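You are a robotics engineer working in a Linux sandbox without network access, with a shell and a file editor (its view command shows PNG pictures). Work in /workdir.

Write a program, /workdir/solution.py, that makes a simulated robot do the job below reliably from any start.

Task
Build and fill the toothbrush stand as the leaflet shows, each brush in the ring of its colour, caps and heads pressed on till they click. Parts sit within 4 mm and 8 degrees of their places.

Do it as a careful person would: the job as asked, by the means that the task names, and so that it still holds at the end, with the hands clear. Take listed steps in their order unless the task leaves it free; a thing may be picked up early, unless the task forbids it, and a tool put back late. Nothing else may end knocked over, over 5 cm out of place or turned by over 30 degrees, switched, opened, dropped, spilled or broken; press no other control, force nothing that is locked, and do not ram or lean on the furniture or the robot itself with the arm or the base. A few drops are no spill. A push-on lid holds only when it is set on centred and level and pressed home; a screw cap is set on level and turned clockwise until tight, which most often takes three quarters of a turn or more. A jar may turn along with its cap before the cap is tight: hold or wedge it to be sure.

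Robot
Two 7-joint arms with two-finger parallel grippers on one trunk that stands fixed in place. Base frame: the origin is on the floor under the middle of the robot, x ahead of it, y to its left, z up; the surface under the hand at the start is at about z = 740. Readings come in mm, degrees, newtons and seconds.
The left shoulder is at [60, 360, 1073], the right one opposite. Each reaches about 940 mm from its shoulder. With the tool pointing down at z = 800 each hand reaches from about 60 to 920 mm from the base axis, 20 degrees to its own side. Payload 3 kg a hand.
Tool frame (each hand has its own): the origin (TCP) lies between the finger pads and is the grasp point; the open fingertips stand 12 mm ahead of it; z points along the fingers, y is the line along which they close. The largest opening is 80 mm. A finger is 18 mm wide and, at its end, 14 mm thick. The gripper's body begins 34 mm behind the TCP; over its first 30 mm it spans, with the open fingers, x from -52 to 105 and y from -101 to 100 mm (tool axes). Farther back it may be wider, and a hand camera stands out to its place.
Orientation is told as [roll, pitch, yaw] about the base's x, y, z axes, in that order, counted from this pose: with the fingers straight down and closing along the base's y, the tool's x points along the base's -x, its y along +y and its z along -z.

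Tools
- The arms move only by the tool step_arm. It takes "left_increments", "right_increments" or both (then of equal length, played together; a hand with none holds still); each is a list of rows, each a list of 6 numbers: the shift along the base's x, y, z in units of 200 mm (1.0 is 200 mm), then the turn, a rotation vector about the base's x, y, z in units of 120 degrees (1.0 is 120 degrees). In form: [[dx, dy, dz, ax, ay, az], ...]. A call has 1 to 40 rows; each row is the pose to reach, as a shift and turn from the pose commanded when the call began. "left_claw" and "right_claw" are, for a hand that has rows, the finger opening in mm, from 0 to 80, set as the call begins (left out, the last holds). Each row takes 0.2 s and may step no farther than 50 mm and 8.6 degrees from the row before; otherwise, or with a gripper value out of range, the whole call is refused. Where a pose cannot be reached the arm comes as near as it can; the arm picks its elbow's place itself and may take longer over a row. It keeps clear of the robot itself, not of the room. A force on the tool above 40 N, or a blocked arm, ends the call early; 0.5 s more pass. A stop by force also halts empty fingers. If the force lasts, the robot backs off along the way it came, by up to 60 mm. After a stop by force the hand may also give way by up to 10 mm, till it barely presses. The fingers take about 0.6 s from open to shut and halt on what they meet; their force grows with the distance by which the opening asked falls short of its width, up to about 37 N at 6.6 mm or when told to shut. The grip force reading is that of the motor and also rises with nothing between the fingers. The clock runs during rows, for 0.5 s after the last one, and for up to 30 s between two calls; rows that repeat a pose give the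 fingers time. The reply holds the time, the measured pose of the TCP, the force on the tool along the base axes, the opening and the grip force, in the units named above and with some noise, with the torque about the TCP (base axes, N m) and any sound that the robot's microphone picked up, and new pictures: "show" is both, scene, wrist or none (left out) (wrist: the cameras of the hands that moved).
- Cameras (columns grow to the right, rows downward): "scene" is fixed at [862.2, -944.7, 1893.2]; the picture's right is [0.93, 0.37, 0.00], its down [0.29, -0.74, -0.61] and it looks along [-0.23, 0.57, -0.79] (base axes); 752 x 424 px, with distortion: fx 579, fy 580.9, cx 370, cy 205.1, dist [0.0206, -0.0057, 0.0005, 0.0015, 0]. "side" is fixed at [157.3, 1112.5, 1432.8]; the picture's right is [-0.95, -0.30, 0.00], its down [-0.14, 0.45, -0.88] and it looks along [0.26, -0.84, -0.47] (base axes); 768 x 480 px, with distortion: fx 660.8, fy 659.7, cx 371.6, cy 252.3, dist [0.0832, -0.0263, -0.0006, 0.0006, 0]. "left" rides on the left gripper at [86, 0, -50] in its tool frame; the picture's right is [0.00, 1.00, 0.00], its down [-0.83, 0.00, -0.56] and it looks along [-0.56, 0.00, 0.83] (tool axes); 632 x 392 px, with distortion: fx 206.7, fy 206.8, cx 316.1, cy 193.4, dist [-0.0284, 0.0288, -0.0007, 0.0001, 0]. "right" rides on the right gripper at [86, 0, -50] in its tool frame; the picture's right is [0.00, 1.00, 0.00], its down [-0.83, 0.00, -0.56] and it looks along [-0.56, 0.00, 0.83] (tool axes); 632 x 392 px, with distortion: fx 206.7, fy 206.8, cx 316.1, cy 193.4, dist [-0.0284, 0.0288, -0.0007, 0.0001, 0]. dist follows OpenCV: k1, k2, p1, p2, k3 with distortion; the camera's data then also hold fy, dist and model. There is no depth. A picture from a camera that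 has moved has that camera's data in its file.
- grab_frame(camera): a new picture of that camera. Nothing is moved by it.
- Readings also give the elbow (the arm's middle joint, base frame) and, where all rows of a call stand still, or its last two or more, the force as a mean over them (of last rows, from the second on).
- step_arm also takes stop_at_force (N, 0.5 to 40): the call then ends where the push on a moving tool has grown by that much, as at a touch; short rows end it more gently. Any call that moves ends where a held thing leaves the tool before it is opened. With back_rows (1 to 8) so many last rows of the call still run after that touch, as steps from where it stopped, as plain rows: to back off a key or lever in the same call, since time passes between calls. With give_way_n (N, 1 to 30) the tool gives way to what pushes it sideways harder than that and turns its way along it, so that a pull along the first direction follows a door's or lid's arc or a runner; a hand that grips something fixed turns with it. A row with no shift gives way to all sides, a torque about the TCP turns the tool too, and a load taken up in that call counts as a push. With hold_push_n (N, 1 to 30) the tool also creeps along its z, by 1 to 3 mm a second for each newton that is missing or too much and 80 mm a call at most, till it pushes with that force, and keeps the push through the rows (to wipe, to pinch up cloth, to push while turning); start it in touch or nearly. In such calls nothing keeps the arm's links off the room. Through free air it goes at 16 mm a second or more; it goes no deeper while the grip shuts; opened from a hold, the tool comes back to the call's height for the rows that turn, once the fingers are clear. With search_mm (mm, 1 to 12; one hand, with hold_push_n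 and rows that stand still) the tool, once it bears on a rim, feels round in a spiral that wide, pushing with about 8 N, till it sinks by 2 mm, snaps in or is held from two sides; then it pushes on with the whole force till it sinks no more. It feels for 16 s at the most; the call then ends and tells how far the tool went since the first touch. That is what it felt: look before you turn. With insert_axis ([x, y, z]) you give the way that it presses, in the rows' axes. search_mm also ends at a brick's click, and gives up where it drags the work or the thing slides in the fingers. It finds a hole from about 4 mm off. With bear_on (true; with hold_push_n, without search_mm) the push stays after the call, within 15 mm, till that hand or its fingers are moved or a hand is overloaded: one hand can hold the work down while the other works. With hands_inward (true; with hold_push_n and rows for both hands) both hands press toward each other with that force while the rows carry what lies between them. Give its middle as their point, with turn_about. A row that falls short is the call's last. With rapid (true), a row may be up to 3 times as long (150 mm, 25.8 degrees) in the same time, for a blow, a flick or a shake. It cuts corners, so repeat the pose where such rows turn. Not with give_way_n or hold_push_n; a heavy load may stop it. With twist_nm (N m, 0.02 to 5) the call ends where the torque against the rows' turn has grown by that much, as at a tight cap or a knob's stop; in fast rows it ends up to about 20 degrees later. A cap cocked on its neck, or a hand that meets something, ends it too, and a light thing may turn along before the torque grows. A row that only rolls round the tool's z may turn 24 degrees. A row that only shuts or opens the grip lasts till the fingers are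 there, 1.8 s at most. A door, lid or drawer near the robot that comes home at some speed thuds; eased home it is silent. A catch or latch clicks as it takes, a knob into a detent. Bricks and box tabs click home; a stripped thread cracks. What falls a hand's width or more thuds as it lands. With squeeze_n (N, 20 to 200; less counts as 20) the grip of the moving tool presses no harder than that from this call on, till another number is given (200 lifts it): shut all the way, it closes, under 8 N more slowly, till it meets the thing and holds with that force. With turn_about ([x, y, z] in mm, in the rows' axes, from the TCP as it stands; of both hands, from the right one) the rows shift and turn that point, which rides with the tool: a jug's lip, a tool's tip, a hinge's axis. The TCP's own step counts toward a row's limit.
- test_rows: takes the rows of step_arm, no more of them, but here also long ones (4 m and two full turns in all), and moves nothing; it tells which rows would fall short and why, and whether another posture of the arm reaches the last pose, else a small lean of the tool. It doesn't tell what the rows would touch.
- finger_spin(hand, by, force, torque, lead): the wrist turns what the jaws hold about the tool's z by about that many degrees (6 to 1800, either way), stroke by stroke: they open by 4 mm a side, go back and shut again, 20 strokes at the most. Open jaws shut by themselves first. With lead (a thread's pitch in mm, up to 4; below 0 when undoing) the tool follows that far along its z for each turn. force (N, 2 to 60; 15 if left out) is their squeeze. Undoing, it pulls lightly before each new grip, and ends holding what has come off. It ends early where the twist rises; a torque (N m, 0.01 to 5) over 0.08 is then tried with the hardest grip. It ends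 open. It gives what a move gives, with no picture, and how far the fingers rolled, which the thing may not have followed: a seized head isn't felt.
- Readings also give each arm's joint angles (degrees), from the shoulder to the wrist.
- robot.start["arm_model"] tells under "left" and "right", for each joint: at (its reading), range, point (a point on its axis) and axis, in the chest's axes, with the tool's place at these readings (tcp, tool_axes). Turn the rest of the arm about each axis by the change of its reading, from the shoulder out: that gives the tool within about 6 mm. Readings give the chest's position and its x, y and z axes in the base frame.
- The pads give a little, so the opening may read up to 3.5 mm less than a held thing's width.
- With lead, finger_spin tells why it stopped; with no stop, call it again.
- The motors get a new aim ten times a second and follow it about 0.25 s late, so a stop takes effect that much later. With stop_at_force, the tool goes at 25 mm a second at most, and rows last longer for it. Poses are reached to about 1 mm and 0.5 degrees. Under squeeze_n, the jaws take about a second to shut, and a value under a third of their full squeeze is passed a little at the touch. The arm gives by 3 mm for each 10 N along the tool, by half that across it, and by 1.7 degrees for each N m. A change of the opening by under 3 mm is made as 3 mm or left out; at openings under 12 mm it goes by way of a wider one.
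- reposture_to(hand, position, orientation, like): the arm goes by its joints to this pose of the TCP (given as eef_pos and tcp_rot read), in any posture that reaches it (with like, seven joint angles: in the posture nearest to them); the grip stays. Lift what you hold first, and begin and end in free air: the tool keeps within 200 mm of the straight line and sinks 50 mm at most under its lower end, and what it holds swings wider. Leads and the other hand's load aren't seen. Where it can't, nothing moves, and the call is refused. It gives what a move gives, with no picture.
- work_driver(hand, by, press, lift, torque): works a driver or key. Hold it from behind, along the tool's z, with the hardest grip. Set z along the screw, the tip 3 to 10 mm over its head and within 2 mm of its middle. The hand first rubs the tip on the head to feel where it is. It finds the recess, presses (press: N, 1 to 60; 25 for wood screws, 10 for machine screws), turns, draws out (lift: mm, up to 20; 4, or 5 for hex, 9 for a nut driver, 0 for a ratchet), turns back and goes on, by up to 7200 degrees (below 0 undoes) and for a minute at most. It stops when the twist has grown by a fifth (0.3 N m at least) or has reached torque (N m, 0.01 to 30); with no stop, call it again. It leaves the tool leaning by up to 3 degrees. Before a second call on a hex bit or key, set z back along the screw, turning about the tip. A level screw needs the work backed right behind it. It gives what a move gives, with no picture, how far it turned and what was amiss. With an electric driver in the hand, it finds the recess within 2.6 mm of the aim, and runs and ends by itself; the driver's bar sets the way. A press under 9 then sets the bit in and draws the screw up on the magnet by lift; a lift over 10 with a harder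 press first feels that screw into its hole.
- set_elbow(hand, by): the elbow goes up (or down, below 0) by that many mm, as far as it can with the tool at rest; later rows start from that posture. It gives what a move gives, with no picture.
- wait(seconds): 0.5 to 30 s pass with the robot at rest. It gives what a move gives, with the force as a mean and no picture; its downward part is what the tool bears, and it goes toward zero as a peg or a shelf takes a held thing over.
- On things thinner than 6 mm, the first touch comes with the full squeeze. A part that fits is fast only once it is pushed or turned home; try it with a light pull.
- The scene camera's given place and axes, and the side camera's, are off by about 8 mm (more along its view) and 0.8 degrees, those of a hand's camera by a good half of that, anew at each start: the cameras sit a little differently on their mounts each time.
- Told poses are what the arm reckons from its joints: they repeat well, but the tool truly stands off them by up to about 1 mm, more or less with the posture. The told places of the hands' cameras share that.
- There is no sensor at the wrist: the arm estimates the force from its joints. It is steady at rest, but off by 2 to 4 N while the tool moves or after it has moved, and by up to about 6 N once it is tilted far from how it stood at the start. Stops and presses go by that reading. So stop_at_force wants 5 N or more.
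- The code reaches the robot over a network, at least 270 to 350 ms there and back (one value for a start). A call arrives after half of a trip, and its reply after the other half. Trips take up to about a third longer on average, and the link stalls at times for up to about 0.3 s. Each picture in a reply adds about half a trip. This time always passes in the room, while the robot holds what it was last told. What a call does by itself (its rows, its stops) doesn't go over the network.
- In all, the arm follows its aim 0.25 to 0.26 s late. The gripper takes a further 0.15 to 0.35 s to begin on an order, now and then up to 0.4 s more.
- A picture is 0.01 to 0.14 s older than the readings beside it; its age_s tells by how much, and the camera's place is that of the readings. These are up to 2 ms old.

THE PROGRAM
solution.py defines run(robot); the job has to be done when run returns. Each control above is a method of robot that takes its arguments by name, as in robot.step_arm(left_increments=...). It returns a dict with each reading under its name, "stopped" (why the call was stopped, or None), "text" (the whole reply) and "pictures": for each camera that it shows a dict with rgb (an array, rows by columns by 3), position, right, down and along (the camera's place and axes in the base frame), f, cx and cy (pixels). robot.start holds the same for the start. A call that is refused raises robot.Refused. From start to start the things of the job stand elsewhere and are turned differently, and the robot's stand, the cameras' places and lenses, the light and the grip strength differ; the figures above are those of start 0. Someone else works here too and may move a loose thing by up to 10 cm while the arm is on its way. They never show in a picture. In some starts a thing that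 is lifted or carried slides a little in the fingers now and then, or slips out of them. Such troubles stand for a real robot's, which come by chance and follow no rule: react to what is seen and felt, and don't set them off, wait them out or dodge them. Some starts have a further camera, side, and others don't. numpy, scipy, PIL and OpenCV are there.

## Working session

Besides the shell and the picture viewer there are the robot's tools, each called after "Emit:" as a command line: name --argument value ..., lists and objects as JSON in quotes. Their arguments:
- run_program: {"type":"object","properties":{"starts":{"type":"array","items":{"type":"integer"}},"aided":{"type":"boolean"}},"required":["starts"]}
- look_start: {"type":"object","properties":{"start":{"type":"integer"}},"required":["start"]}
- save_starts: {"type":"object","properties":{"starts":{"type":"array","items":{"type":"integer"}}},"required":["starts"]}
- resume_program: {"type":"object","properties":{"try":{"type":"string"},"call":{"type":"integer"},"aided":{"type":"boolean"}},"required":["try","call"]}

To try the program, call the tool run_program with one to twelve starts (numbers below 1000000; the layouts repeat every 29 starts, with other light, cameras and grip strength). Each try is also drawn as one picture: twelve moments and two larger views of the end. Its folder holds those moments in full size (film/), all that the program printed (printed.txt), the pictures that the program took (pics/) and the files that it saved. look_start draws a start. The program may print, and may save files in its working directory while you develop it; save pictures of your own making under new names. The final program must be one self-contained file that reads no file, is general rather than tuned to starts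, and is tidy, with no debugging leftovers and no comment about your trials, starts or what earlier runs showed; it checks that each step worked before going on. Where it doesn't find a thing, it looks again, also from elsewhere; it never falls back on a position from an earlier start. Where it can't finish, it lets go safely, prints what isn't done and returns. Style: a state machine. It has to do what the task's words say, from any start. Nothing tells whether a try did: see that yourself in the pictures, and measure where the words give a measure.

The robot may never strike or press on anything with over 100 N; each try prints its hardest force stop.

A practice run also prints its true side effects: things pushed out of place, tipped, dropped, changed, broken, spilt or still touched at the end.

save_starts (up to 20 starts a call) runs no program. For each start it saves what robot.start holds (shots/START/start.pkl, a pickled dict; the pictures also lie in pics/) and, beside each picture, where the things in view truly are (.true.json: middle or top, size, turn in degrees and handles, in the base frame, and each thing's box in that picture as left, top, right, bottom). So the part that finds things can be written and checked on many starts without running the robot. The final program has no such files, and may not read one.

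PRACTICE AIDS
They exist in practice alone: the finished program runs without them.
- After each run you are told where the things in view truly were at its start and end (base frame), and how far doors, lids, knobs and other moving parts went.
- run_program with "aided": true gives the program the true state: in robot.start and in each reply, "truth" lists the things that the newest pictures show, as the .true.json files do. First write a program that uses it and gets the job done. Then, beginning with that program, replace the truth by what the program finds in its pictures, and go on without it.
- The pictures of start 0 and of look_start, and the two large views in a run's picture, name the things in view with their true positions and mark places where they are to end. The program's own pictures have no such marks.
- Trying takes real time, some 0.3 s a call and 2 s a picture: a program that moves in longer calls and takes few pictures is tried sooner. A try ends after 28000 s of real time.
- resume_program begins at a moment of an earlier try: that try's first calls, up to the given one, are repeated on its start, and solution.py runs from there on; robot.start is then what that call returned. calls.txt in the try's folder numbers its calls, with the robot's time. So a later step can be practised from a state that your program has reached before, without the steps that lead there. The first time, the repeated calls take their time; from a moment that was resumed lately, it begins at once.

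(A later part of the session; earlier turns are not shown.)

```bash
cd /workdir/w && cat p/30_search* p/40_arm*
```

```text
def template(thing):
    """Groups of points on a thing and round it, each with its paint, from the thing's place in plan."""
    if thing.kind == 'leaflet':
        sheet = Pose((0, 0, TABLE), thing.solids[0].pose.R)
        return [(PAINT['white'], sheet.apply(grid(spaced(-205, 205, 20), [0], [7]))),
                (PAINT['table'], grid(spaced(-205, 205, 20), [-8], [TABLE]))] \
            + [(PAINT['white'], sheet.apply(grid([side * 202], [0], [7, 15, 30, 60]))) for side in (-1, 1)] \
            + [(PAINT['table'], grid([side * 220, side * 226], [0, 4], [TABLE])) for side in (-1, 1)]
    spread = thing.radius + 14
    plan = grid(*[np.linspace(-spread, spread, 91)] * 2, [0])
    found = []
    for way in ((0, 0, 1), (0.6, 0, 1), (-0.6, 0, 1), (0, 0.6, 1), (0, -0.6, 1)):
        eye = thing.centre + 3000 * np.array(way)
        rays = unit(thing.centre + plan - eye)
        depth, paint, _, owner = cast([thing], eye, rays)
        keep = owner == 0
        if not found:
            gap = cv2.distanceTransform((~keep).reshape(91, 91).astype(np.uint8), cv2.DIST_L2, 3).ravel()
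            keep = keep | ((gap * spread / 45 > 5) & (gap * spread / 45 < 14))
        found.append(np.c_[eye + rays * depth[:, None] - thing.pose.p * (1, 1, 0), paint][keep])
    found = np.vstack(found)
    found = found[np.random.default_rng(0).permutation(len(found))]
    groups = [(paint, found[found[:, 3] == paint, :3]) for paint in range(len(PAINTS)) if paint not in VAGUE]
    return [(paint, points[:40]) for paint, points in groups if len(points) > 12]


class Plan:
    """The views' paints laid out on level planes over a part of the table, less the known things."""

    def __init__(self, views, low, high, step, border=0.0, known=()):
        self.views, self.step, self.border = views, step, int(border / step) + 2
        self.weights = [view.usable * (1 - view.explained(list(known))) for view in views]
        self.low = np.array(low, float)
        self.shape = (np.subtract(high, low) / step).astype(int) + 1
        self.layers = {}

    def layer(self, z, paint):
        if (z, paint) not in self.layers:
            corner = np.r_[self.low - self.border * self.step, z]
            size = tuple(self.shape[::-1] + 2 * self.border)
            total = np.full((*size[::-1], 2), (0.1, 0.4), np.float32)
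            for view, weight in zip(self.views, self.weights):
                local = view.camera.R.T @ np.c_[(0, self.step, 0), (self.step, 0, 0), corner - view.eye]
                mapping = np.vstack([view.focal[:, None] * local[:2] + view.centre[:, None] * local[2], local[2]])
                if z < view.eye[2] - 30:
                    total += cv2.warpPerspective(np.dstack([view.paints[paint] * weight, weight]), mapping, size,
                                                 flags=cv2.INTER_LINEAR | cv2.WARP_INVERSE_MAP)
            self.layers[z, paint] = total[..., 0] / total[..., 1]
        return self.layers[z, paint]

    def scores(self, groups, yaw):
        """For each cell, how well the template fits there when turned by yaw."""
        product = np.ones(self.shape, np.float32)
        for paint, points in groups:
            total = np.zeros(self.shape, np.float32)
            cells = np.round((points @ turn('z', yaw).T)[:, :2] / self.step).astype(int) + self.border
            for (i, j), z in zip(cells, np.round(points[:, 2] / 5) * 5):
                total += self.layer(z, paint)[i:i + self.shape[0], j:j + self.shape[1]]
            product *= total / len(points)
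        return product ** (1 / len(groups))


class Table:
    """The table as the views show it: its near right and far left corner, and where it is bare."""

    def __init__(self, views, known=()):
        plan = Plan(views, (100, -900), (1300, 900), 5.0, known=known)
        bare = (plan.layer(TABLE, PAINT['table']) > 0.5).astype(np.uint8)
        bare = cv2.morphologyEx(bare, cv2.MORPH_OPEN, np.ones((9, 9)))
        bare = cv2.morphologyEx(bare, cv2.MORPH_CLOSE, np.ones((7, 7)))
        self.step, self.corner = plan.step, plan.low - plan.border * plan.step
        self.low, self.high = (self.corner + end(np.argwhere(bare), 0) * self.step for end in (np.min, np.max))
        self.rooms = cv2.distanceTransform(bare, cv2.DIST_L2, 5) * self.step

    def window(self, middle=(0, 0), reach=np.inf):
        """The two corners of that part of the table, short of its edges, which is within reach of a point."""
        return np.clip(np.add(middle[:2], [[-reach], [reach]]), self.low + 7, self.high - 7)

    def room(self, points):
        """How far the table is bare round each point."""
        return sample(self.rooms, ((points[:, :2] - self.corner) / self.step)[:, ::-1])


def candidates(views, thing, known, low, high, step, yaws, count):
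    """The likeliest poses in a part of the table, for a thing at its present height and lean."""
    groups = template(thing)
    plan = Plan(views, low, high, step, max(length(points[:, :2]).max() for _, points in groups), known)
    best, best_yaw = np.zeros(plan.shape, np.float32), np.zeros(plan.shape)
    for yaw in yaws:
        score = plan.scores(groups, yaw)
        best_yaw[score > best] = yaw
        best = np.maximum(best, score)
    size = 2 * int(10 / step) + 1
    cells = np.argwhere(best >= cv2.dilate(best, np.ones((size, size), np.uint8)))
    cells = cells[np.argsort(-best[tuple(cells.T)])[:count]]
    return [Pose((*(plan.low + cell * step), thing.pose.p[2]), turn('z', best_yaw[tuple(cell)]) @ thing.pose.R)
            for cell in cells]


def coverage(views, thing, scene):
    """The share of a thing's visible surface that shows the right paint, for its worst main paint."""
    paints, values = [], []
    for view in views:
        things = [thing] + [other for other in scene + view.load if other is not thing]
        ball = grid(*[np.linspace(-1, 1, 41)] * 2) * thing.radius
        points = thing.centre + ball @ view.camera.R[:, :2].T
        points = points[view.shows(points)]
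        if len(points):
            _, paint, _, owner = cast(things, view.eye, unit(points - view.eye))
            column, row = np.round(view.project(points[owner == 0])).astype(int).T
            paints.append(paint[owner == 0])
            values.append(view.paints[paints[-1], row, column] > 0.25)
    paints, values = np.concatenate(paints + [[]]), np.concatenate(values + [[]])
    plain = paints[~np.isin(paints, (*VAGUE, PAINT['pale']))]
    main = [paint for paint in np.unique(plain) if (plain == paint).mean() > 0.15]
    return min([values[paints == paint].mean() for paint in main], default=0.0)


def is_gone(view, thing, scene):
    """Whether a view has a near and open sight of a thing's place and does not show it there."""
    top = thing.pose.apply([(0, 0, thing.skeleton[:, 2].max())])
    if length(top[0] - view.eye) > 350 or view.shows(thing.points).mean() < 0.9:
        return False
    owner = cast(scene, view.eye, unit(top - view.eye))[3][0]
    return owner == scene.index(thing) and coverage([view], thing, scene) < 0.1


def belief(views, thing, scene):
    """From 0 to 1, how well the views bear out that the thing is where its pose says.

    Small patches of paint fade in shade and blur, so edges that fit very well count without them.
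    """
    share, count = quality(views, thing, scene)
    by_edges = (share - 0.55) / 0.35 if count > 150 else 0
    return share * min(1.0, max(coverage(views, thing, scene) / 0.7, by_edges))


def fitted_belief(views, thing, others, freedom):
    """Fits a thing to the views. Gives its pose and the belief in it: none if it floats or lies inside another."""
    adjust(views, {thing: freedom}, others, (7, 4, 3, 2))
    floats = min(thing.points[:, 2].min() - TABLE, thing.clearance(others)) > 6
    inside = any(other.distance(thing.centre[None])[0] < 2 for other in others)
    return 0.0 if floats or inside else belief(views, thing, others), thing.pose


def search(views, thing, scene, low, high, step=4.0, yaws=None, count=6, freedom=STANDING):
    """Looks for a thing whose middle lies between the corners low and high. Gives the best belief and its pose."""
    start, results = thing.pose, [(0.0, thing.pose)]
    offset = length((thing.centre - start.p)[:2])
    others = [other for other in scene if other is not thing]
    if yaws is None:
        is_round = all(solid.is_round for solid in thing.solids) and (start.lean < 20 or start.lean > 160)
        yaws = [0] if is_round else spaced(0, 360, min(12.0, np.degrees(7 / thing.radius)))
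    for thing.pose in candidates(views, thing, others, low - offset, high + offset, step, yaws, count):
        result = fitted_belief(views, thing, others, freedom)
        if ((low < thing.centre[:2]) & (thing.centre[:2] < high)).all():
            results.append(result)
    thing.pose = start
    return max(results, key=lambda result: result[0])


def rest_poses(part):
    """The ways in which a part can come to rest, at the heights of the table, the base's top and the shelf's."""
    turns = {'shelf': [], 'board': [turn('y', 90), turn('x', 90)], 'handle': [turn('y', 90)], 'head': [turn('y', 90)]}
    for axes in [np.eye(3)] + turns.get(part.kind, [turn('y', 90), turn('y', 180)]):
        for height in (0, 18, 76):
            yield Pose((0, 0, TABLE + height - (part.skeleton @ axes[2]).min()), axes)


def locate(views, part, scene, low, high, hints):
    """Looks for a part that may stand, lie or lean anyhow, first at the poses hinted. Gives the belief and its pose."""
    trial, others, results = copy.copy(part), [thing for thing in scene if thing is not part], []
    for trial.pose in hints:
        results.append(fitted_belief(views, trial, others, ASKEW))
    for trial.pose in rest_poses(part):
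        results.append(search(views, trial, others, low, high, count=4, freedom=TUMBLED))
    share, pose = max(results, key=lambda result: result[0])
    for start, yaw in itertools.product([pose] + hints[:2], range(0, 360, 45)) if share < 0.7 else ():
        pivot = start.apply(part.middle if start.lean > 45 else (0, 0, 8))
        trial.pose = Pose(pivot, from_vector(18 * turn('z', yaw)[:, 0])) * start.shifted(-pivot)
        results.append(fitted_belief(views, trial, others, LEANING))
    return max(results, key=lambda result: result[0])


def orient(views, part, scene):
    """Settles which end of a located part is which, how it is spun round its axis and what bears it."""
    def evidence(pose):
        part.pose = pose
        matched = np.concatenate([Edges(view, part, scene).matched() for view in views])
        return matched.sum() - 0.5 * (~matched).sum(), len(matched)

    def merit(pose):
        score, count = evidence(pose)
        return score + count * (0.03 * pose.R[2, 2] + min(0, coverage(views, part, scene) - 0.6))

    ends = []
    for part.pose in (part.pose, part.pose * Pose((0, 0, part.skeleton[:, 2].max()), turn('y', 180))):
        adjust(views, {part: ASKEW}, scene, (3, 2, 1.5))
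        ends.append(part.pose)
    pose = max(ends, key=merit)
    if part.kind in ('handle', 'head'):
        pose = max((pose * Pose(R=turn('z', spin)) for spin in range(0, 360, 8)), key=evidence)
    part.pose = pose
    adjust(views, {part: (1, 1, 1, 2, 2, 6)}, scene, (3, 2, 1.5), frame=pose)
    if part.points[:, 2].min() < TABLE + 2:
        part.pose = part.pose.raised(TABLE - part.points[:, 2].min())
        part.height = TABLE if part.pose.lean < 5 else None
        part.level()


def as_one(group):
    """One rigid thing made of things that stand together, in the frame of the first."""
    anchor = group[0].pose.inverse()
    return Thing(group[0].kind, group[0].pose,
                 solids=[solid.moved(anchor * member.pose) for member in group for solid in member.solids])


def search_group(views, group, scene, low, high):
    """Looks for things that stand together. Gives the belief and the first one's pose."""
    whole = as_one(group)
    whole.pose = Pose(whole.pose.p)
    yaws = spaced(-135, -45, 1.2) if whole.kind == 'leaflet' else None
    return search(views, whole, [thing for thing in scene if thing not in group], low, high, yaws=yaws)


def expected_groups():
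    """The things of the job, in the groups in which they are laid out."""
    def at(kind, x=0, y=0, z=0, colour='white'):
        return Thing(kind, upright(x, y, TABLE + z), colour)

    brushes = [at(kind, x, y, 6, 'unknown') for kind, y in (('handle', 20), ('head', -29)) for x in (-75, -25, 25, 75)]
    boards = [at('board', x, 0, 5) for x in (-30, 30)]
    groups = [[at('base')], [at('rest'), at('shelf', z=17)], [at('holder')] + boards, [at('leaflet')],
              [at('rack')] + brushes]
    groups += [[at(kind)] for kind in ('cup', 'cup', 'dispenser', 'timer', 'cap', 'cap')]
    for group in groups:
        for thing in group:
            thing.group = group
    return groups


def assign_colours(views, things, scene):
    """Gives four handles, or four heads, the four colours in the way that the views show best."""
    votes = np.zeros((len(things), len(COLOURS)))
    for view, (index, thing) in itertools.product(views, enumerate(things)):
        band = next(solid for solid in thing.solids if solid.paint == PAINT[thing.colour])
        points = thing.pose.apply(grid([-4, 0, 4], [-4, 0, 4], np.linspace(band.z0, band.z1, 9)))
        points = points[view.shows(points)]
        if len(points):
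            _, paint, _, owner = cast(scene, view.eye, unit(points - view.eye))
            pixels = view.project(points[(owner == scene.index(thing)) & (paint == band.paint)])
            column, row = np.round(pixels).astype(int).T
            votes[index] += [view.paints[PAINT[colour], row, column].sum() for colour in COLOURS]
    shares = votes / (votes.sum(1, keepdims=True) + 1)
    order = max(itertools.permutations(range(len(COLOURS))), key=lambda o: shares[np.arange(len(o)), o].sum())
    for thing, index in zip(things, order):
        thing.colour, thing.solids = COLOURS[index], model(thing.kind, COLOURS[index])


# --------------------------------------------------------------------------------- arms

FINGERS_DOWN = np.diag([-1.0, 1.0, -1.0])
FINGER_TIP, FINGER_HALF_WIDTH = 12.4, 9.0
CAMERA_PLACE, CAMERA_WAY = np.array([86.0, 0.0, -50.0]), np.array([-0.56, 0.0, 0.83])
UPPER_ARM, FOREARM, FOREARM_BEND, WRIST_OFFSET, WRIST_BACK = 326.6, 392.8, 12.1, 88.0, 207.0
MOST_SLANT, CLEARANCE = 64, 20
Posture = collections.namedtuple('Posture', 'spare inner twist bend roll heading')


class Slipped(Exception):
    """The held part has left the fingers."""


class Blocked(Exception):
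    """The arm did not get where it was sent."""


def stance(yaw, tilt=0.0, skew=0.0):
    """The tool's axes: heading yaw, tilted about its closing line (camera up) and skewed across it."""
    return turn('z', yaw) @ turn('y', tilt) @ turn('x', skew) @ FINGERS_DOWN


def heading(tool):
    return np.degrees(np.arctan2(-tool.R[0, 1], tool.R[1, 1]))


@functools.cache
def hand_body():
    return Thing('hand', Pose(), solids=[
        box(-50, -34, 23, 101, 'grey'), box(-100, -50, 31, 101, 'grey'), box(-82, -46, 11, 16, 'dark', -41),
        box(-12, 12, 12, 12, 'dark', 97, z=-67, R=turn('y', -34)),
        box(-30, 30, 6, 6, 'dark', 58, z=-84, R=turn('y', 67)),
        box(-113, -100, 45, 45, 'grey'), rod(-310, -113, 90, 90, 'grey')])


@functools.cache
def hand_fingers(opening):
    half = opening / 2
    return Thing('fingers', Pose(), solids=[solid for side in (-1, 1) for solid in (
        box(-7, FINGER_TIP, FINGER_HALF_WIDTH, 7, 'dark', y=side * (half + 7)),
        box(-10, 10, FINGER_HALF_WIDTH, 3.6, 'grey', y=side * (half + 16.7), z=-14.5, R=turn('x', side * 34)),
        box(-34, -22, 10, 7.5, 'grey', y=side * (half + 18.7)))])


def hand_gaps(tool, opening, things):
    """How far the hand's body and its fingers stay from the things and the table."""
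    gaps = []
    for piece in (hand_body(), hand_fingers(round(opening))):
        piece.pose = tool
        gaps.append(min(piece.clearance(things), piece.points[:, 2].min() - TABLE))
    return gaps


class Arm:
    def __init__(self, robot, name):
        self.robot, self.name, self.side = robot, name, 1 if name == 'left' else -1
        joints = robot.start['arm_model'][name]
        chest = Pose(robot.start['chest position'], np.transpose(robot.start['chest axes']))
        self.shoulder = chest.apply(joints['point'][1])
        self.roll_range = sorted(np.multiply(joints['range'][6], -np.sign(joints['axis'][0][2])))
        self.lens, self.part, self.in_hand, self.held_width, self.heard_click = Lens(), None, None, 0.0, False
        self.home = Pose((540, self.side * 740, 1060), stance(self.side * 30))
        self.read(robot.start)
        self.aim, self.first_joints = self.pose, list(map(float, self.joints))

    def read(self, reply):
        angles = reply[f'{self.name}_tcp_rot']
        self.pose = Pose(reply[f'{self.name}_eef_pos'], turn('xyz', angles) @ FINGERS_DOWN)
        self.opening, self.stopped = reply[f'{self.name}_width'], reply.get('stopped')
        self.joints = reply[f'{self.name}_joint angles']
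        self.heard_click |= 'snap' in str(reply.get('heard'))
        if self.part:
            self.part.pose = self.pose * self.in_hand

    def hold(self, part):
        self.part, self.in_hand, self.held_width = part, self.pose.inverse() * part.pose, self.opening
        self.heard_click, part.origin = False, part.pose

    def posture(self, tool):
        """How the arm holds a pose with its elbow up: the reach to spare, the wrist's distance from the
        shoulder in plan, the three wrist joints' angles, and the tool's heading counted on from the last."""
        along = tool.R[:, 2]
        flange = tool.p - WRIST_BACK * along - self.shoulder
        forearm = flange
        for _ in range(3):
            crank = forearm - (forearm @ along) * along
            crank /= math.hypot(*crank) + 1e-9
            x, y, z = flange - WRIST_OFFSET * crank
            span, bearing = math.hypot(x, y, z), math.atan2(y, x)
            closing = min(1.0, (span ** 2 + FOREARM ** 2 - UPPER_ARM ** 2) / (2 * span * FOREARM))
            pitch = math.acos(closing) - math.asin(z / span) + math.radians(FOREARM_BEND)
            ahead = math.cos(pitch)
            forearm = np.array([ahead * math.cos(bearing), ahead * math.sin(bearing), -math.sin(pitch)])
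        sideways = np.array([-math.sin(bearing), math.cos(bearing), 0])
        twist, bend = np.degrees(np.arccos(np.clip([np.linalg.det([crank, along, sideways]), forearm @ along], -1, 1)))
        middle = sum(self.roll_range) / 2
        roll = wrap(math.degrees(math.atan2(*-(crank @ tool.R)[1::-1])) - middle) + middle
        counted = math.degrees(bearing) + roll
        counted += wrap(heading(tool) - counted)
        return Posture(UPPER_ARM + FOREARM - span, math.hypot(x, y), twist, bend, roll, counted)

    def strain(self, tool):
        """A cost for how near a pose, and the way up from it, come to the arm's limits and to the other arm."""
        low, high = self.posture(tool), self.posture(tool.raised(120))
        spare, folded = sorted((low.spare, high.spare))
        roll_spare = min(low.roll - self.roll_range[0], self.roll_range[1] - low.roll)
        if spare < 5 or folded > 490 or roll_spare < 9 or low.inner < 130 or low.twist > 125 or low.bend < 10:
            return np.inf
        apart = length((tool.apply((0, 0, -WRIST_BACK)) - self.shoulder * (1, -1, 1))[:2])
        return max(0, 45 - spare) / 12 + max(0, folded - 460) / 15 + max(0, 25 - roll_spare) / 10 \
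            + max(0, 60 - roll_spare) * max(0, 420 - low.inner) / 1200 \
            + max(0, 235 - low.inner) / 30 + max(0, 250 - apart) / 25 \
            + max(0, low.twist - 70) / 20 + max(0, 25 - low.bend) / 8 + max(0, 145 - tool.lean) / 10

    def between(self, start, goal, step, angle):
        """Poses from start to goal, turning the way that the last joint allows."""
        swing = self.posture(goal).heading - self.posture(start).heading
        if abs(wrap(swing)) < 8:
            swing = wrap(swing)
        rest = to_vector(turn('z', -swing) @ goal.R @ start.R.T)
        count = max(1, int(np.ceil(max(length(goal.p - start.p) / step, np.hypot(swing, length(rest)) / angle))))
        shift = goal.p - start.p
        return [Pose(start.p + share * shift, turn('z', share * swing) @ from_vector(share * rest) @ start.R)
                for share in np.arange(1, count + 1) / count]

    def through(self, goals, step, angle):
        return [self.between(start, goal, step, angle) for start, goal in zip([self.pose] + goals, goals)]

    def rows(self, poses):
        """Poses as rows of step_arm; the turns are counted on beyond half a circle."""
        rows, last = [], np.zeros(3)
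        for pose in poses:
            vector = to_vector(pose.R @ self.pose.R.T)
            last = min((vector, vector - 360 * unit(vector)), key=lambda option: length(option - last))
            rows.append([*map(float, (pose.p - self.pose.p) / 200), *map(float, last / 120)])
        return rows

    def can_follow(self, goals):
        """Asks the robot whether the tool can go through these poses in turn."""
        poses = sum(self.through(goals, 400, 60), [])
        try:
            reply = self.robot.test_rows(**{f'{self.name}_increments': self.rows(poses)})
        except self.robot.Refused:
            return True
        return not any('fall short' in key and value for key, value in reply.items())

    def call(self, poses, look=False, claw=None, **options):
        """One call of step_arm. Gives its reply, with a View under 'view' if asked to look."""
        if claw is not None:
            options[f'{self.name}_claw'] = float(claw)
        reply = dict(self.robot.step_arm(**{f'{self.name}_increments': self.rows(poses)}, **options,
                                         show='wrist' if look else 'none'))
        self.read(reply)
        self.aim = self.pose if self.stopped else poses[-1]
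        if self.part and (self.opening < 0.5 * self.held_width or 'left the tool' in (self.stopped or '')):
            self.part = None
            raise Slipped
        if look:
            reply['view'] = View(reply['pictures'][self.name], self.pose, self.opening, self.lens, self.part)
        return reply

    def move(self, *goals, step=None, look=False, claw=None):
        """Goes through free air by way of these poses. Gives a View from the last if asked."""
        legs = self.through(list(goals), step or (32 if self.part else 46), 7.8)
        poses = [pose for leg in legs for pose in leg + leg[-1:]][:None if look else -1]
        while poses:
            turned = np.cumsum([length(to_vector(b.R @ a.R.T)) for a, b in zip([self.pose] + poses, poses)])
            count = min(40, int((turned < 170).sum()))
            reply = self.call(poses[:count], look and count >= len(poses), claw)
            if self.stopped or length(self.pose.p - self.aim.p) > 12:
                self.aim = self.pose
                raise Blocked
            poses = self.between(self.pose, poses[count], 46, 7.8) + poses[count + 1:] if poses[count:] else []
            claw = None
        return reply.get('view')

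    def feel(self, goal, force, step):
        """Goes towards a pose in short steps and stops at a touch. A push that it does not feel is taken back."""
        while True:
            poses = self.between(self.pose, goal, step, 2.0)
            self.call(poses[:40], stop_at_force=force)
            if self.stopped or len(poses) <= 40 or length(self.pose.p - self.aim.p) > 4:
                break
        if length(self.aim.p - self.pose.p) > 1.5:
            self.call([self.pose.shifted(self.pose.p - self.aim.p)])
            self.aim = self.pose

    def grip(self, opening, look=False):
        if opening > self.opening:
            self.part = None
        return self.call([self.pose] * 2, look, opening).get('view')

    def raise_elbow(self):
        """Brings the elbow back up if it has swung out to the side."""
        if abs(self.joints[2]) > 35:
            self.read(self.robot.set_elbow(hand=self.name, by=300))
            self.aim = self.pose

    @property
    def is_twisted(self):
        return abs(self.joints[2]) > 65

    def untwist(self):
        """At its home, brings the arm back to the kind of posture that it began with."""
        self.raise_elbow()
        if self.is_twisted:
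            with contextlib.suppress(self.robot.Refused):
                self.read(self.robot.reposture_to(hand=self.name, position=self.home.p.tolist(), like=self.first_joints,
                                                  orientation=[0.0, 0.0, float(heading(self.home))]))
                self.aim = self.pose

    def look(self):
        return self.call([self.pose], look=True)['view']

    def corner(self, tool, depth):
        """The pose itself or, if it is out of reach, one up to depth lower and one nearer that are not."""
        def reachable(way, limit):
            poses = [tool.shifted(way * distance) for distance in np.arange(0, limit, 5)]
            return next((pose for pose in poses if self.posture(pose).spare > 4), tool.shifted(way * limit))

        if self.posture(tool).spare > 4:
            return [tool]
        return [reachable(-UP, depth), reachable(unit((self.shoulder - tool.p) * (1, 1, 0)), 100)]

    def route(self, goal, things, opening=None):
        """Up, across and down to a pose: as low as keeps the hand and its load clear of the things."""
        others = [thing for thing in things if thing is not self.part]
        opening, best = max(self.opening, opening or 0), (-np.inf, None)
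        for pull, height in itertools.product((0, 120), np.arange(min(self.pose.p[2], goal.p[2]), 1130, 20)):
            rises = [(pose, max(0, height - pose.p[2])) for pose in (self.pose, goal)]
            start, end = (self.corner(pose.raised(rise), rise) for pose, rise in rises)
            way = start + [pose.raised(rise).shifted((-pull, 0, 0)) for pose, rise in rises if pull] + end[::-1]
            least = np.inf
            for tool in (tool for a, b in zip(way, way[1:]) for tool in [a] + self.between(a, b, 25, 12)):
                least = min(least, self.gap(tool, opening, others))
                if least < best[0]:
                    break
            if least > best[0]:
                best = least, way + [goal]
            if least > CLEARANCE:
                break
        way = [self.pose] + (self.late_rise(*best[1][:2], others) + best[1][1:] if self.part else best[1])
        return [b for a, b in zip(way, way[1:]) if b is goal or length(b.p - a.p) + length(to_vector(b.R @ a.R.T)) > 1]

    def way_out(self, things):
        """A pose nearby, straight up or else to a side, from which the arm can get home."""
        others, twin = [thing for thing in things if thing is not self.part], copy.copy(self)
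        options = [self.corner(self.pose.shifted((x, self.side * y, 40)), 0)[-1]
                   for x, y in ((0, 0), (100, 0), (0, 100), (100, 100), (-100, 0), (0, -100))]
        for twin.pose in options:
            gaps = (self.gap(tool, self.opening, others) for tool in self.between(self.pose, twin.pose, 10, 12))
            if twin.pose is options[0] or min(gaps) > 8:
                if self.can_follow([twin.pose] + twin.route(self.home, things)):
                    return twin.pose
        return options[0]

    def late_rise(self, start, end, things):
        """The first poses of a way across from start to end, lowered while nothing is under the load."""
        line, best = [start] + self.between(start, end, 25, 12), (0, [start])
        for drop in np.arange(20, start.p[2] - self.pose.p[2], 20):
            clear = list(itertools.takewhile(
                lambda tool: self.gap(tool.raised(-drop), self.opening, things) > CLEARANCE, line))
            if len(clear) > 3 and drop * (len(clear) - 2) > best[0]:
                best = drop * (len(clear) - 2), [start.raised(-drop), clear[-2].raised(-drop), clear[-2]]
        return best[1]

    def gap(self, tool, opening, things):
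        """How far the hand and its load would stay from the things and the table."""
        gaps = hand_gaps(tool, opening, things)
        if self.part:
            load = copy.copy(self.part)
            load.pose = tool * self.in_hand
            gaps += [load.clearance(things), load.points[:, 2].min() - TABLE]
        return min(gaps)

    def viewpoints(self, point, distance, best_tilt, things):
        """Free poses from which the camera has a point in the middle of its picture, the easiest first."""
        found = []
        for yaw, tilt in itertools.product(range(-180, 180, 20), (20, 5, -12)):
            axes = stance(yaw, tilt)
            tool = Pose(point - axes @ (CAMERA_PLACE + distance * CAMERA_WAY), axes)
            cost = self.strain(tool) + abs(tilt - best_tilt) / (30 if best_tilt > 0 else 12)
            if cost < 4 and self.gap(tool, 80, things) > CLEARANCE:
                found.append((cost + abs(self.posture(tool).heading - self.posture(self.pose).heading) / 300, tool))
        return [tool for _, tool in sorted(found, key=lambda entry: entry[0])]
```

```bash
cd /workdir/w && cat p/50_plan*
```

```text
# ----------------------------------------------------------------------------- planning

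Handling = collections.namedtuple('Handling', 'tip widths entry symmetry clicks holds lean')
Grip = collections.namedtuple('Grip', 'pose width cost')
End = collections.namedtuple('End', 'pose spin cost')
ANY_WAY = range(-180, 180, 10)
SIDEWAYS = [yaw for yaw in ANY_WAY if 40 <= abs(yaw) <= 140]
OFF_THE_BUTTON = [yaw for yaw in ANY_WAY if 50 <= yaw <= 130 or -140 <= yaw <= -40]
# tip: the fingertips' height on the part; widths: the part's width for each heading of the tool on it;
# entry: how far over its seat it first meets its counterpart; symmetry: turns that look alike;
# holds: where along it it is taken when it lies; lean: how slantwise it may be let go and still stand.
HANDLING = {
    'board': Handling(40, {0: 44, 180: 44, 90: 10, -90: 10}, 10, (0, 180), False, (32, 45, 20), 3),
    'shelf': Handling(0, {0: 44, 180: 44}, 20, (0,), False, (), 0),
    'cap': Handling(3, dict.fromkeys(ANY_WAY, 20), 10, ANY_WAY, True, (7, 10), 27),
    'handle': Handling(86, dict.fromkeys(OFF_THE_BUTTON, 26), 68, (0,), False, (50, 65, 85, 35, 57, 42, 75, 25, 15), 3),
    'head': Handling(24, dict.fromkeys(SIDEWAYS, 12), 16, (0,), True, (12, 28, 38, 20, 46), 5),
    'timer': Handling(50, dict.fromkeys(ANY_WAY, 24), 10, ANY_WAY, False, (60, 8), 5),
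    'dispenser': Handling(76, dict.fromkeys(ANY_WAY, 31), 10, ANY_WAY, False, (45, 65, 86, 25, 55, 35, 12), 5),
    'cup': Handling(50, dict.fromkeys(ANY_WAY, 47), 9, ANY_WAY, False, (40, 55, 20), 10)}
TILTS, SHELF_TILTS = range(-28, 50, 7), range(-14, 36, 7)
TOPPLED = 30
FAR_REACH, DRAW = 785, 44
STOPOVER_COST, MOST_COST = 6, 40


class Transfer:
    """One way to take a part somewhere: the arm, its grip and the end, which is either
    the part's seat, turned by spin, or (with no spin) a spot on the table."""

    def __init__(self, arm, part, grip, end, cost):
        self.arm, self.part, self.grip, self.end, self.cost = arm, part, grip, end, cost
        self.opening = opening_for(part, grip.width)

    @property
    def to_seat(self):
        return self.end.spin is not None


def opening_for(part, width):
    """How far the fingers open to go round a part: less for those that lie close to others."""
    return width + (12 if part.kind in ('handle', 'shelf') or part.pose.lean > TOPPLED else 20)


def finger_drop(axes):
    """How far the fingers' lowest corner lies under the TCP."""
    return (FINGER_TIP, FINGER_HALF_WIDTH) @ np.abs(axes[2, [2, 0]])


def standing_grips(part, rough=False):
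    """The tool's possible poses on a part that stands. The shelf may be taken off its middle and,
    where a rough hold has to do, askew."""
    handling, grips = HANDLING[part.kind], []
    tip = max(handling.tip, TABLE + 2.8 - part.pose.p[2])
    tilts, skews, offsets = TILTS, (0,), (0,)
    if part.kind == 'shelf':
        tilts, offsets = SHELF_TILTS, (0, -30, 30, -75, 75)
        skews = (0, -7, 7, -13, 13) if rough and part.pose.p[2] > TABLE + 10 else (0,)
    for (yaw, width), tilt, skew, offset in itertools.product(handling.widths.items(), tilts, skews, offsets):
        axes = stance(yaw, tilt, skew)
        cost = abs(tilt) / 7 + max(0, -tilt) / 20 + (8 + abs(skew) / 2 if skew else 0) + abs(offset) / 12
        if part.kind == 'board' and width < 44:
            cost += 5
        if part.kind in ('handle', 'head'):
            cost += abs(yaw - 90) / 200 if yaw > 0 else 1.2 if handling.clicks else 3
        grips.append(Grip(Pose((offset, 0, tip + finger_drop(axes)), axes), width, cost))
    return grips


def fallen_grips(part, hinge, scene):
    """The tool's best poses on a fallen part for each slant, with the fingers closing along hinge.
    The fingertips go nearly down to what bears the part, or else only just past its middle."""
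    handling, grips, others = HANDLING[part.kind], [], [thing for thing in scene if thing is not part]
    across = hinge @ part.pose.R
    width = handling.widths[90] if abs(across[0]) > abs(across[1]) else max(handling.widths.values())
    yaw, bottom = np.degrees(np.arctan2(-hinge[0], hinge[1])), part.points[:, 2].min()
    for flip, tilt in itertools.product((0, 180), range(-33, 50, 3)):
        axes, found = stance(yaw + flip, tilt), []
        for (rank, height), shallow in itertools.product(enumerate(handling.holds), (False, True)):
            point = part.pose.apply((0, 0, height))
            back = max(0, max(bottom + 2.8, shallow * (point[2] - 5)) + finger_drop(axes) - point[2]) / -axes[2, 2]
            tool, cost = Pose(point - back * axes[:, 2], axes), max(0, back - 10) + rank / 3 + 2 * shallow
            total = cost + crowding(tool, opening_for(part, width), others)
            if total < MOST_COST and hand_gaps(tool, 80, [part])[0] > 0.5:
                found.append((total, Grip(part.pose.inverse() * tool, width, cost)))
        grips += [grip for _, grip in sorted(found, key=lambda entry: entry[0])[:3]]
    return grips


def seat_ends(seat, kind):
    return [End(seat * Pose(R=turn('z', spin)), spin, 0) for spin in HANDLING[kind].symmetry]


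def crowding(tool, opening, things):
    """A cost for how near the hand comes to other things."""
    body, fingers = hand_gaps(tool, opening, things)
    return np.inf if body < 3 or fingers < 1.5 else max(0, 16 - body) / 4 + max(0, 7 - fingers) / 2


def transfers(arms, part, grips, ends, scene):
    """The ways to take a part to one of the ends, the best first. An arm that holds it need not pick it up."""
    others, queue, known = [thing for thing in scene if thing is not part], [], {}

    def remembered(function, subject, tool, *more):
        key = (subject, *np.round(tool.p), *np.round(tool.R.ravel(), 2) + 0.0)
        if key not in known:
            known[key] = function(tool, *more)
        return known[key]

    for arm, grip in itertools.product(arms, grips):
        pick = part.pose * grip.pose
        cost = 0 if arm.part else grip.cost + arm.strain(pick) + max(0, -arm.side * pick.p[1]) / 300
        start = arm.posture(pick).heading
        for end in ends if cost < MOST_COST else ():
            place = end.pose * grip.pose
            if place.R[2, 2] < -np.cos(np.radians(MOST_SLANT)):
                strain, swing = remembered(lambda tool: (arm.strain(tool), arm.posture(tool).heading), arm, place)
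                total = cost + end.cost + strain + abs(swing - start) / 400 + abs(swing) / 900
                if total < MOST_COST:
                    queue.append((total, len(queue), False, Transfer(arm, part, grip, end, total)))
    heapq.heapify(queue)
    while queue:
        _, number, checked, way = heapq.heappop(queue)
        if checked:
            yield way
            continue
        for pose in [way.end.pose] if way.arm.part else [part.pose, way.end.pose]:
            if way.cost < MOST_COST:
                way.cost += remembered(crowding, way.opening, pose * way.grip.pose, way.opening, others)
        if way.cost < MOST_COST:
            heapq.heappush(queue, (way.cost, number, True, way))


def best(*streams, count):
    """The cheapest transfers out of several ordered streams."""
    return list(itertools.islice(heapq.merge(*streams, key=lambda way: way.cost), count))


def room_at(places, things, table):
    """How far the table is free round each place."""
    return np.min([table.room(places)] + [thing.distance(places + UP * z) for thing in things for z in (5, 50)], 0)


def free_spots(part, arms, scene, table):
    """Places on bare table with room round them, the handiest first."""
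    places = grid(*(np.arange(low, high, 30) for low, high in zip(table.low, table.high)), [TABLE])
    room = room_at(places, [thing for thing in scene if thing is not part], table)
    reach = np.array([length((places - arm.shoulder)[:, :2]) for arm in arms])
    cost = np.maximum(0, 120 - room) / 15 + np.maximum(0, reach.max(0) - 680) / 25 \
        + np.maximum(0, 380 - reach.min(0)) / 25 + length((places - part.pose.p)[:, :2]) / 250
    chosen = []
    for index in np.argsort(cost):
        if room[index] > 50 and len(chosen) < 12 and all(length(places[index] - other) > 70 for other in chosen):
            chosen.append(places[index])
    return chosen


def table_ends(part, places, scene, table, axes=np.eye(3), hover=7.0, cost=0.0):
    """Ends at these places on the table for a part with these axes, turned each way that leaves it room.
    They hover a little, as the fingers may touch down first."""
    ends, trial = [], copy.copy(part)
    for (rank, place), yaw in itertools.product(enumerate(places), range(-180, 180, 30)):
        trial.pose = Pose(place, turn('z', yaw) @ axes)
        trial.pose = trial.pose.raised(TABLE + hover - trial.points[:, 2].min())
        if table.room(trial.points).min() > 10 and trial.clearance([t for t in scene if t is not part]) > 20:
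            ends.append(End(trial.pose, None, cost + rank / 3))
    return ends


def stopovers(arms, part, seat, scene, table):
    """Ways to stand a part on the table so that it can be taken on to its seat from there."""
    found, others = [], [thing for thing in scene if thing is not part]
    is_round = len(HANDLING[part.kind].symmetry) > 2
    for place in free_spots(part, arms, scene, table):
        ends, parked = table_ends(part, [place], scene, table), copy.copy(part)
        for group in [ends] if is_round and ends else [[end] for end in ends]:
            parked.pose = upright(*place, group[0].pose.yaw)
            onwards = transfers(arms, parked, standing_grips(parked), seat_ends(seat, part.kind), others)
            for onward in best(onwards, count=1):
                for way in best(transfers(arms, part, standing_grips(part, True), group, scene), count=2):
                    way.cost += onward.cost + STOPOVER_COST
                    found.append(way)
        if len(found) >= 10:
            break
    return found


def hinges(part):
    """The level axes round which a fallen part may be turned up."""
    if part.pose.lean > 180 - TOPPLED:
        return [turn('z', yaw) @ part.pose.R[:, 0] for yaw in (90, 0)]
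    return [unit(np.cross(part.pose.R[:, 2], UP))]


def rightings(arms, part, scene, table):
    """Ways to stand a fallen part up on the table. One that is upside down is first laid on its side."""
    lean, slack, ways = part.pose.lean, HANDLING[part.kind].lean, []
    turns = [(lean - share * slack, 3 * share) for share in (0, 0.6, 1)]
    if lean > 180 - TOPPLED:
        turns = [(-90, 0), (90, 0)]
    places = [place for place in free_spots(part, arms, scene, table) if length(place - part.centre) > 60][:7]
    for hinge in hinges(part):
        grips = fallen_grips(part, hinge, scene)
        for angle, cost in turns:
            ends = table_ends(part, places, scene, table, from_vector(hinge * angle) @ part.pose.R, 0, cost)
            ways += best(transfers(arms, part, grips, ends, scene), count=25)
    return ways


def relayings(arms, part, scene, table):
    """Ways to lay a fallen part elsewhere, if possible so that it can be stood up from there."""
    hinge, lean, parked = hinges(part)[0], part.pose.lean, copy.copy(part)
    axes = from_vector(hinge * (0 if lean > 180 - TOPPLED else lean - 90)) @ part.pose.R
    grips, others, fallback = fallen_grips(part, hinge, scene), [thing for thing in scene if thing is not part], []
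    places = sorted(free_spots(part, arms, scene, table)[:8], key=lambda place: -room_at(place[None], others, table)[0])
    for end in table_ends(part, places[:3], scene, table, axes, 0)[::2] if grips else ():
        ways, parked.pose = best(transfers(arms, part, grips, [end], scene), count=6), end.pose
        if ways and rightings(arms, parked, others, table):
            return ways
        fallback += ways
    return fallback


def clearings(arms, part, scene, table):
    """Ways to stand aside the nearest loose part that can be taken, so that the hand can get at this one."""
    loose = [thing for thing in scene if thing.kind in HANDLING and thing.group[0].kind != 'base' and thing is not part]
    for thing in sorted(loose, key=lambda thing: thing.clearance([part], 70)):
        if thing.clearance([part], 70) < 70:
            if thing.pose.lean < TOPPLED:
                ends = table_ends(thing, free_spots(thing, arms, scene, table)[:4], scene, table)
                ways = best(transfers(arms, thing, standing_grips(thing, True), ends, scene), count=20)
            else:
                ways = relayings(arms, thing, scene, table)
            if ways:
                return ways
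    return []


def drawings(arms, base, first_pose, scene):
    """Ways to draw the base in if its shelf would be out of reach: back to where it first stood, or a
    little nearer than that. It is best taken by the knob at its more remote end."""
    def remoteness(pose, x=0):
        return min(length((arm.shoulder - pose.apply((x, 40, 0)))[:2]) for arm in arms)

    shift = (first_pose.p - base.pose.p) * (1, 1, 0) - (DRAW * (remoteness(first_pose) > FAR_REACH), 0, 0)
    if remoteness(base.pose) <= FAR_REACH or length(shift) < 18:
        return []
    moved, ends = copy.copy(base), []
    for angle in (0, -20, 20, -40, 40):
        moved.pose = base.pose.shifted(turn('z', angle) @ shift)
        if moved.clearance([thing for thing in scene if thing is not base]) > 8:
            ends.append(End(moved.pose, None, abs(angle) / 4))
    grips = [Grip(Pose((x, -36, 20.5 + finger_drop(stance(yaw, tilt))), stance(yaw, tilt)), 45,
                  abs(tilt) / 3 + 12 * (remoteness(base.pose, x) < remoteness(base.pose, -x)))
             for x, yaw, tilt in itertools.product((-96, 96), ANY_WAY, (0, -7, 7, 14))]
    return best(transfers(arms, base, grips, ends, scene), count=20)


def ways_to_seat(arms, parts, seat, scene, table):
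    """Transfers that bring one of the parts to the seat, or at least a step nearer to it."""
    def direct(rough):
        return best(*(transfers(arms, part, standing_grips(part, rough), seat_ends(seat, part.kind), scene)
                      for part in standing), count=30)

    standing = [part for part in parts if part.pose.lean < TOPPLED]
    fallen, ways = [part for part in parts if part not in standing], direct(False)
    if not ways or ways[0].cost > 10:
        ways += [way for part in standing for way in stopovers(arms, part, seat, scene, table)]
    for remedy, subjects in ((rightings, fallen), (relayings, fallen), (clearings, parts)):
        ways = ways or [way for part in subjects for way in remedy(arms, part, scene, table)]
    return ways or direct(True)
```

```bash
cd /workdir/w && sed -n 1,330p p/60_job*
```

```text
# ---------------------------------------------------------------------------------- job

Step = collections.namedtuple('Step', 'kind colour place')
# The leaflet's steps in their order, each with the place of the part's foot on the base.
STEPS = ([Step('board', 'white', (x, 40, 8)) for x in (-122, 122)] + [Step('shelf', 'white', (0, 40, 66))]
         + [Step('cap', 'white', (x, 40, 76)) for x in (-122, 122)]
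         + [Step(kind, colour, (x, 40, z)) for kind, z in (('handle', 8), ('head', 120)) for colour, x in RINGS.items()]
         + [Step('timer', 'white', (28, -36, 8)), Step('dispenser', 'white', (-28, -36, 8))]
         + [Step('cup', 'white', (x, -36, 18)) for x in (-96, 96)])
RESTS_ON = {'shelf': 'board', 'cap': 'board', 'handle': 'shelf', 'head': 'handle'}
# Rounds of places to look over the table from: x, y, heading and tilt for the left hand.
OUTLOOKS = (((470, 480, 0, 20), (560, 340, 60, 15), (620, 330, 0, 5), (560, 220, -70, 15), (400, 130, 0, 20)),
            ((420, 560, -40, 15), (660, 480, -30, 0), (640, 100, 20, 0), (380, 60, 50, 20)))
OUTLOOK_HEIGHT = 1090
# Beliefs from which a thing counts as found, and as worth a nearer look.
SURE, LEAD = 0.45, 0.25
MOST_TRIES, MOST_MISSES, MOST_DRAWS = 20, 4, 4


class GiveUp(Exception):
    """The present step cannot be done."""


class Job:
    """The state machine: each state is a method that gives the next state."""

    def __init__(self, robot):
        self.robot = robot
        self.arms = [Arm(robot, name) for name in ('left', 'right')]
        self.unseen = expected_groups()
        self.base = self.unseen[0][0]
        self.scene, self.walls, self.table, self.views = [], [], None, []
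        self.placed, self.clicked, self.lost, self.doubted, self.setbacks = {}, set(), [], [], []
        self.arm, self.step, self.way, self.part, self.trails = self.arms[0], None, None, None, {}
        self.rounds = self.tries = self.misses = self.slides = self.inspections = 0
        self.first_pose, self.draws, self.giving_up = None, MOST_DRAWS, False

    def run(self):
        state = self.survey
        while state:
            try:
                state = state()
            except Slipped:
                state = self.slipped
            except (Blocked, self.robot.Refused):
                state = self.back_off
            except GiveUp:
                state = self.give_up

    # ------------------------------------------------------------------- moving

    @property
    def obstacles(self):
        return self.scene + self.walls

    def count_try(self):
        self.tries += 1
        if self.tries > MOST_TRIES:
            raise GiveUp

    def go(self, goal, look=False, claw=None):
        return self.arm.move(*self.arm.route(goal, self.obstacles, claw), look=look, claw=claw)

    def park(self):
        self.go(self.arm.home)
        self.arm.untwist()

    def use(self, arm):
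        """Changes to that arm, after taking the other out of its way."""
        if arm is not self.arm:
            self.park()
            self.arm = arm

    # ------------------------------------------------------------------ looking

    def look_over_table(self):
        """Views of the whole table, from both hands."""
        views, outlooks = [], OUTLOOKS[self.rounds % len(OUTLOOKS)]
        self.rounds += 1
        for arm in self.arms:
            arm.move(arm.pose.raised(max(0, OUTLOOK_HEIGHT - arm.pose.p[2])), claw=None if arm.part else 80)
        self.arms[1].move(self.arms[1].home)
        for arm in self.arms:
            for x, y, yaw, tilt in outlooks:
                arm.raise_elbow()
                outlook = Pose((x, arm.side * y, OUTLOOK_HEIGHT), stance(arm.side * yaw, tilt))
                with contextlib.suppress(Blocked):
                    views.append(arm.move(outlook, look=True))
            arm.move(arm.home)
            arm.untwist()
        return views

    def look_round(self, point, distance, tilts):
        """Views of a point from headings well apart, with about these tilts of the tool."""
        arm, views = self.arm, []
        for tilt in tilts:
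            arm.raise_elbow()
            tools = [tool for tool in arm.viewpoints(point, distance, tilt, self.obstacles)
                     if all(abs(wrap(heading(tool) - heading(view.tool))) > 65 for view in views)]
            for tool in tools[:8]:
                if arm.can_follow(arm.route(tool, self.obstacles, 80)):
                    views.append(self.go(tool, look=True, claw=None if arm.part else 80))
                    break
        return views

    def look_at(self, thing, distance, tilts):
        """Views of a thing from the hand that is better placed for it."""
        if not self.arm.part:
            self.use(min(self.arms, key=lambda arm: length(thing.centre - arm.shoulder) - 80 * (arm is self.arm)))
        return self.look_round(thing.centre, distance, tilts)

    def calibrate(self, groups):
        wholes = [as_one(group) for group in groups]
        adjust(self.views, dict.fromkeys(wholes, STANDING), wholes, (7, 5, 4, 3, 2, 1.5), calibrate=True)
        for group, whole in zip(groups, wholes):
            group[0].carry_to(whole.pose)

    def track(self, views, thing, freedom=None, reaches=(5, 3, 2, 1.5)):
        """Refits a thing that should be near its known pose, and tells whether it may be there."""
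        start = thing.pose
        if freedom is None:
            freedom = ASKEW if thing.height is None else CLOSE_UP
            thing.level()
        adjust(views, {thing: freedom}, self.scene, reaches)
        share, count = quality(views, thing, self.scene)
        seen = share >= 0.4 or share >= 0.25 and coverage(views, thing, self.scene) > 0.8
        if not seen or count < 12:
            thing.pose = start
        return seen or count < 12

    def track_stand(self):
        """Refits the base and what the present part goes on to. Tells whether the base is still there."""
        for anchor in (thing for thing in self.base.group if thing.kind in ('base', 'shelf')):
            start = anchor.pose
            if quality(self.views, anchor, self.scene)[1] < 80:
                continue
            if self.track(self.views, anchor, STAND) or self.track(self.views, anchor, STANDING, (20, 12, 8, 5, 3, 2)):
                pose, anchor.pose = anchor.pose, start
                for thing in self.base.group:
                    if thing is anchor or thing.height > anchor.height:
                        thing.pose = pose * start.inverse() * thing.pose
            elif anchor is self.base:
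                self.lost.append(anchor)
                return False
        for guide in self.guides():
            if guide.kind != 'shelf' and quality(self.views, guide, self.scene)[1] > 20:
                self.track(self.views, guide, GUIDED)
        return True

    def notice_moves(self):
        """Counts as lost, once each, the loose parts that the last view should show and does not."""
        for thing in self.scene:
            if thing.kind in HANDLING and len(thing.group) == 1 and thing not in (self.part, *self.lost, *self.doubted):
                if is_gone(self.views[-1], thing, self.scene):
                    self.lost.append(thing)
                    self.doubted.append(thing)

    def admit(self, group):
        """Takes a group of things that has been seen for the first time into the scene."""
        self.unseen.remove(group)
        self.scene += [thing for thing in group if thing not in self.scene]
        for kind in ('handle', 'head') if group[0].kind == 'rack' else ():
            assign_colours(self.views, [thing for thing in group if thing.kind == kind], self.scene)

    def seek(self, reach, least):
        """Looks in the views for the first lost thing, that far round its last place. Gives the belief
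        in what it finds, and moves the thing there if that is at least so high."""
        thing = self.lost[0]
        group, is_part = thing.group, thing.kind in HANDLING
        if len(group) > 1 and group is not self.base.group or not is_part:
            share, pose = search_group(self.views, group, self.scene, *self.table.window(group[0].centre, reach))
            if share > (SURE if is_part else least):
                group[0].carry_to(pose)
            if not is_part or belief(self.views, thing, self.scene) > 0.6:
                return share
        hints = [thing.pose, thing.origin] if thing.origin else [thing.pose]
        if thing in self.spare_parts():
            hints += [self.seat().raised(height) for height in (0, 5, HANDLING[thing.kind].entry)]
        share, pose = locate(self.views, thing, self.scene, *self.table.window(thing.centre, reach), hints)
        if share > least:
            thing.join([])
            thing.pose, thing.height = pose, None
        return share

    # -------------------------------------------------------- the present step

    def spare_parts(self):
        """The parts that the present step could use."""
        return [thing for thing in self.scene if self.step and (thing.kind, thing.colour) == self.step[:2]
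                and thing not in self.placed.values()]

    def guides(self):
        """The placed parts that the present part goes on to."""
        kind, _, (x, _, _) = self.step
        return [part for step, part in self.placed.items() if step.kind == RESTS_ON.get(kind)
                and ('shelf' in (kind, step.kind) or step.place[0] == x)]

    def seat(self):
        """The pose in which the present step's part is to end."""
        seat, guides = self.base.pose * Pose(self.step.place), self.guides()
        if not guides:
            return seat
        if self.step.kind == 'handle':
            points = guides[0].pose.apply([(self.step.place[0], 0, 10)])
        else:
            points = np.array([guide.pose.apply((0, 0, guide.solids[-1 if guide.kind == 'board' else -2].z1))
                               for guide in guides])
        yaw = seat.yaw
        if len(points) == 2:
            yaw += wrap(np.degrees(np.arctan2(*(points[1] - points[0])[1::-1])) - yaw, 180)
        rise = np.mean([guide.pose.p[2] - guide.height for guide in guides])
        return upright(*points.mean(0)[:2], TABLE + self.step.place[2] + rise, yaw)

    def in_seat(self, part, height=0.0):
        """Whether a part stands in the present step's seat, or no more than height over it."""
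        error, symmetry = self.seat().inverse() * part.pose, HANDLING[part.kind].symmetry
        turned = 0 if symmetry is ANY_WAY else min(abs(wrap(error.yaw - spin)) for spin in symmetry)
        return length(error.p - np.clip(error.p[2], 0, height) * UP) < 3.2 and error.lean < 6 and turned < 5

    def target(self):
        end = self.way.end
        return self.seat() * Pose(R=turn('z', end.spin)) if self.way.to_seat else end.pose

    @property
    def entry(self):
        return HANDLING[self.part.kind].entry if self.way.to_seat else 0

    @property
    def clicks(self):
        return HANDLING[self.part.kind].clicks and self.way.to_seat

    def tool_for(self, height):
        """The tool's pose that has the held part at this height over its target."""
        return self.target().raised(height) * self.arm.in_hand.inverse()

    def height(self):
        return self.part.pose.p[2] - self.target().p[2]

    def headroom(self, tool):
        """How far the tool has to rise for the fingers to be over the part."""
        return self.part.points[:, 2].max() - tool.p[2] + finger_drop(tool.R) + 2

    # ------------------------------------------------- states: finding the things

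    def survey(self):
        self.views += self.look_over_table()
        return self.identify

    def identify(self):
        """Finds the things in the survey's views: first large ones, which calibrate the cameras."""
        self.table = Table(self.views)
        low, high = self.table.window()
        self.walls = [Thing('wall', upright(self.table.high[0] + 60, 0, TABLE), solids=[box(0, 700, 50, 900, 'grey')])]
        if self.base not in self.scene:
            for group in self.unseen[:3]:
                group[0].carry_to(search_group(self.views, group, self.scene, low, high)[1])
            self.calibrate(self.unseen[:3])
        for group in list(self.unseen):
            share, pose = search_group(self.views, group, self.scene, low, high)
            group[0].carry_to(pose)
            if share > SURE:
                self.admit(group)
        self.table = Table(self.views, self.scene)
        if self.unseen and self.rounds < len(OUTLOOKS):
            return self.survey
        if self.base not in self.scene:
            raise GiveUp
        return self.refine

    def refine(self):
        """Calibrates both cameras on near views of the base."""
        for arm in self.arms[::-1]:
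            self.use(arm)
            self.views += self.look_round(self.base.pose.p, 230, (20, 20, 20, 20))
        self.calibrate([thing.group for thing in self.scene if thing is thing.group[0] and thing.kind != 'leaflet'])
        self.first_pose = self.base.pose
        self.lost = [group[0] for group in self.unseen if group[0].kind != 'leaflet']
        self.scene += [member for thing in self.lost for member in thing.group]
        return self.next_step

    def draw_near(self):
        """Slides the base nearer if it lies at the very end of the arms' reach."""
        for way in drawings(self.arms, self.base, self.first_pose, self.obstacles):
            arm, tool = way.arm, self.base.pose * way.grip.pose
            self.use(arm)
            if arm.can_follow(arm.route(tool.raised(50), self.obstacles) + [tool, way.end.pose * way.grip.pose]):
                self.draws -= 1
                self.lost.insert(0, self.base)
                if self.track([self.go(tool.raised(50), True, way.opening)], self.base, STAND):
                    arm.feel(self.base.pose * way.grip.pose, 10, 3.0)
                    if not arm.stopped:
                        arm.grip(0)
                        if abs(arm.opening - way.grip.width) < 5:
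                            arm.feel(arm.pose.shifted((way.end.pose.p - self.base.pose.p) * (1, 1, 0)), 20, 2.5)
                        arm.grip(way.opening)
                    arm.move(arm.pose.raised(60))
                return self.next_step
        self.draws = 0
        return self.next_step

    def find(self):
        """Looks for a lost thing round the place where it was last thought to be."""
        thing = self.lost[0]
        self.count_try()
        self.views = self.look_at(thing, 320, (20, 5, 20))
        if thing.kind in HANDLING:
            self.trails.setdefault(thing, thing.pose)
            return self.examine if self.seek(230, LEAD) > LEAD else self.scan
        if self.seek(160, SURE) <= SURE:
            return self.scan
        if self.lost.pop(0).group in self.unseen:
            self.admit(thing.group)
        return self.next_step

    def scan(self):
        """Looks for a lost thing on the whole table."""
        self.views = self.look_over_table()
        self.seek(2000, 0.1)
        return self.find

    def examine(self):
        """Looks closely at a part from all round, to see how it stands or lies."""
        part = self.lost[0]
        self.views = self.look_at(part, 200, (5, -12, 20, -12))
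        share = self.seek(50 + part.radius, LEAD)
        if share > LEAD and part.height is None:
            orient(self.views, part, self.scene)
            share = belief(self.views, part, self.scene)
```

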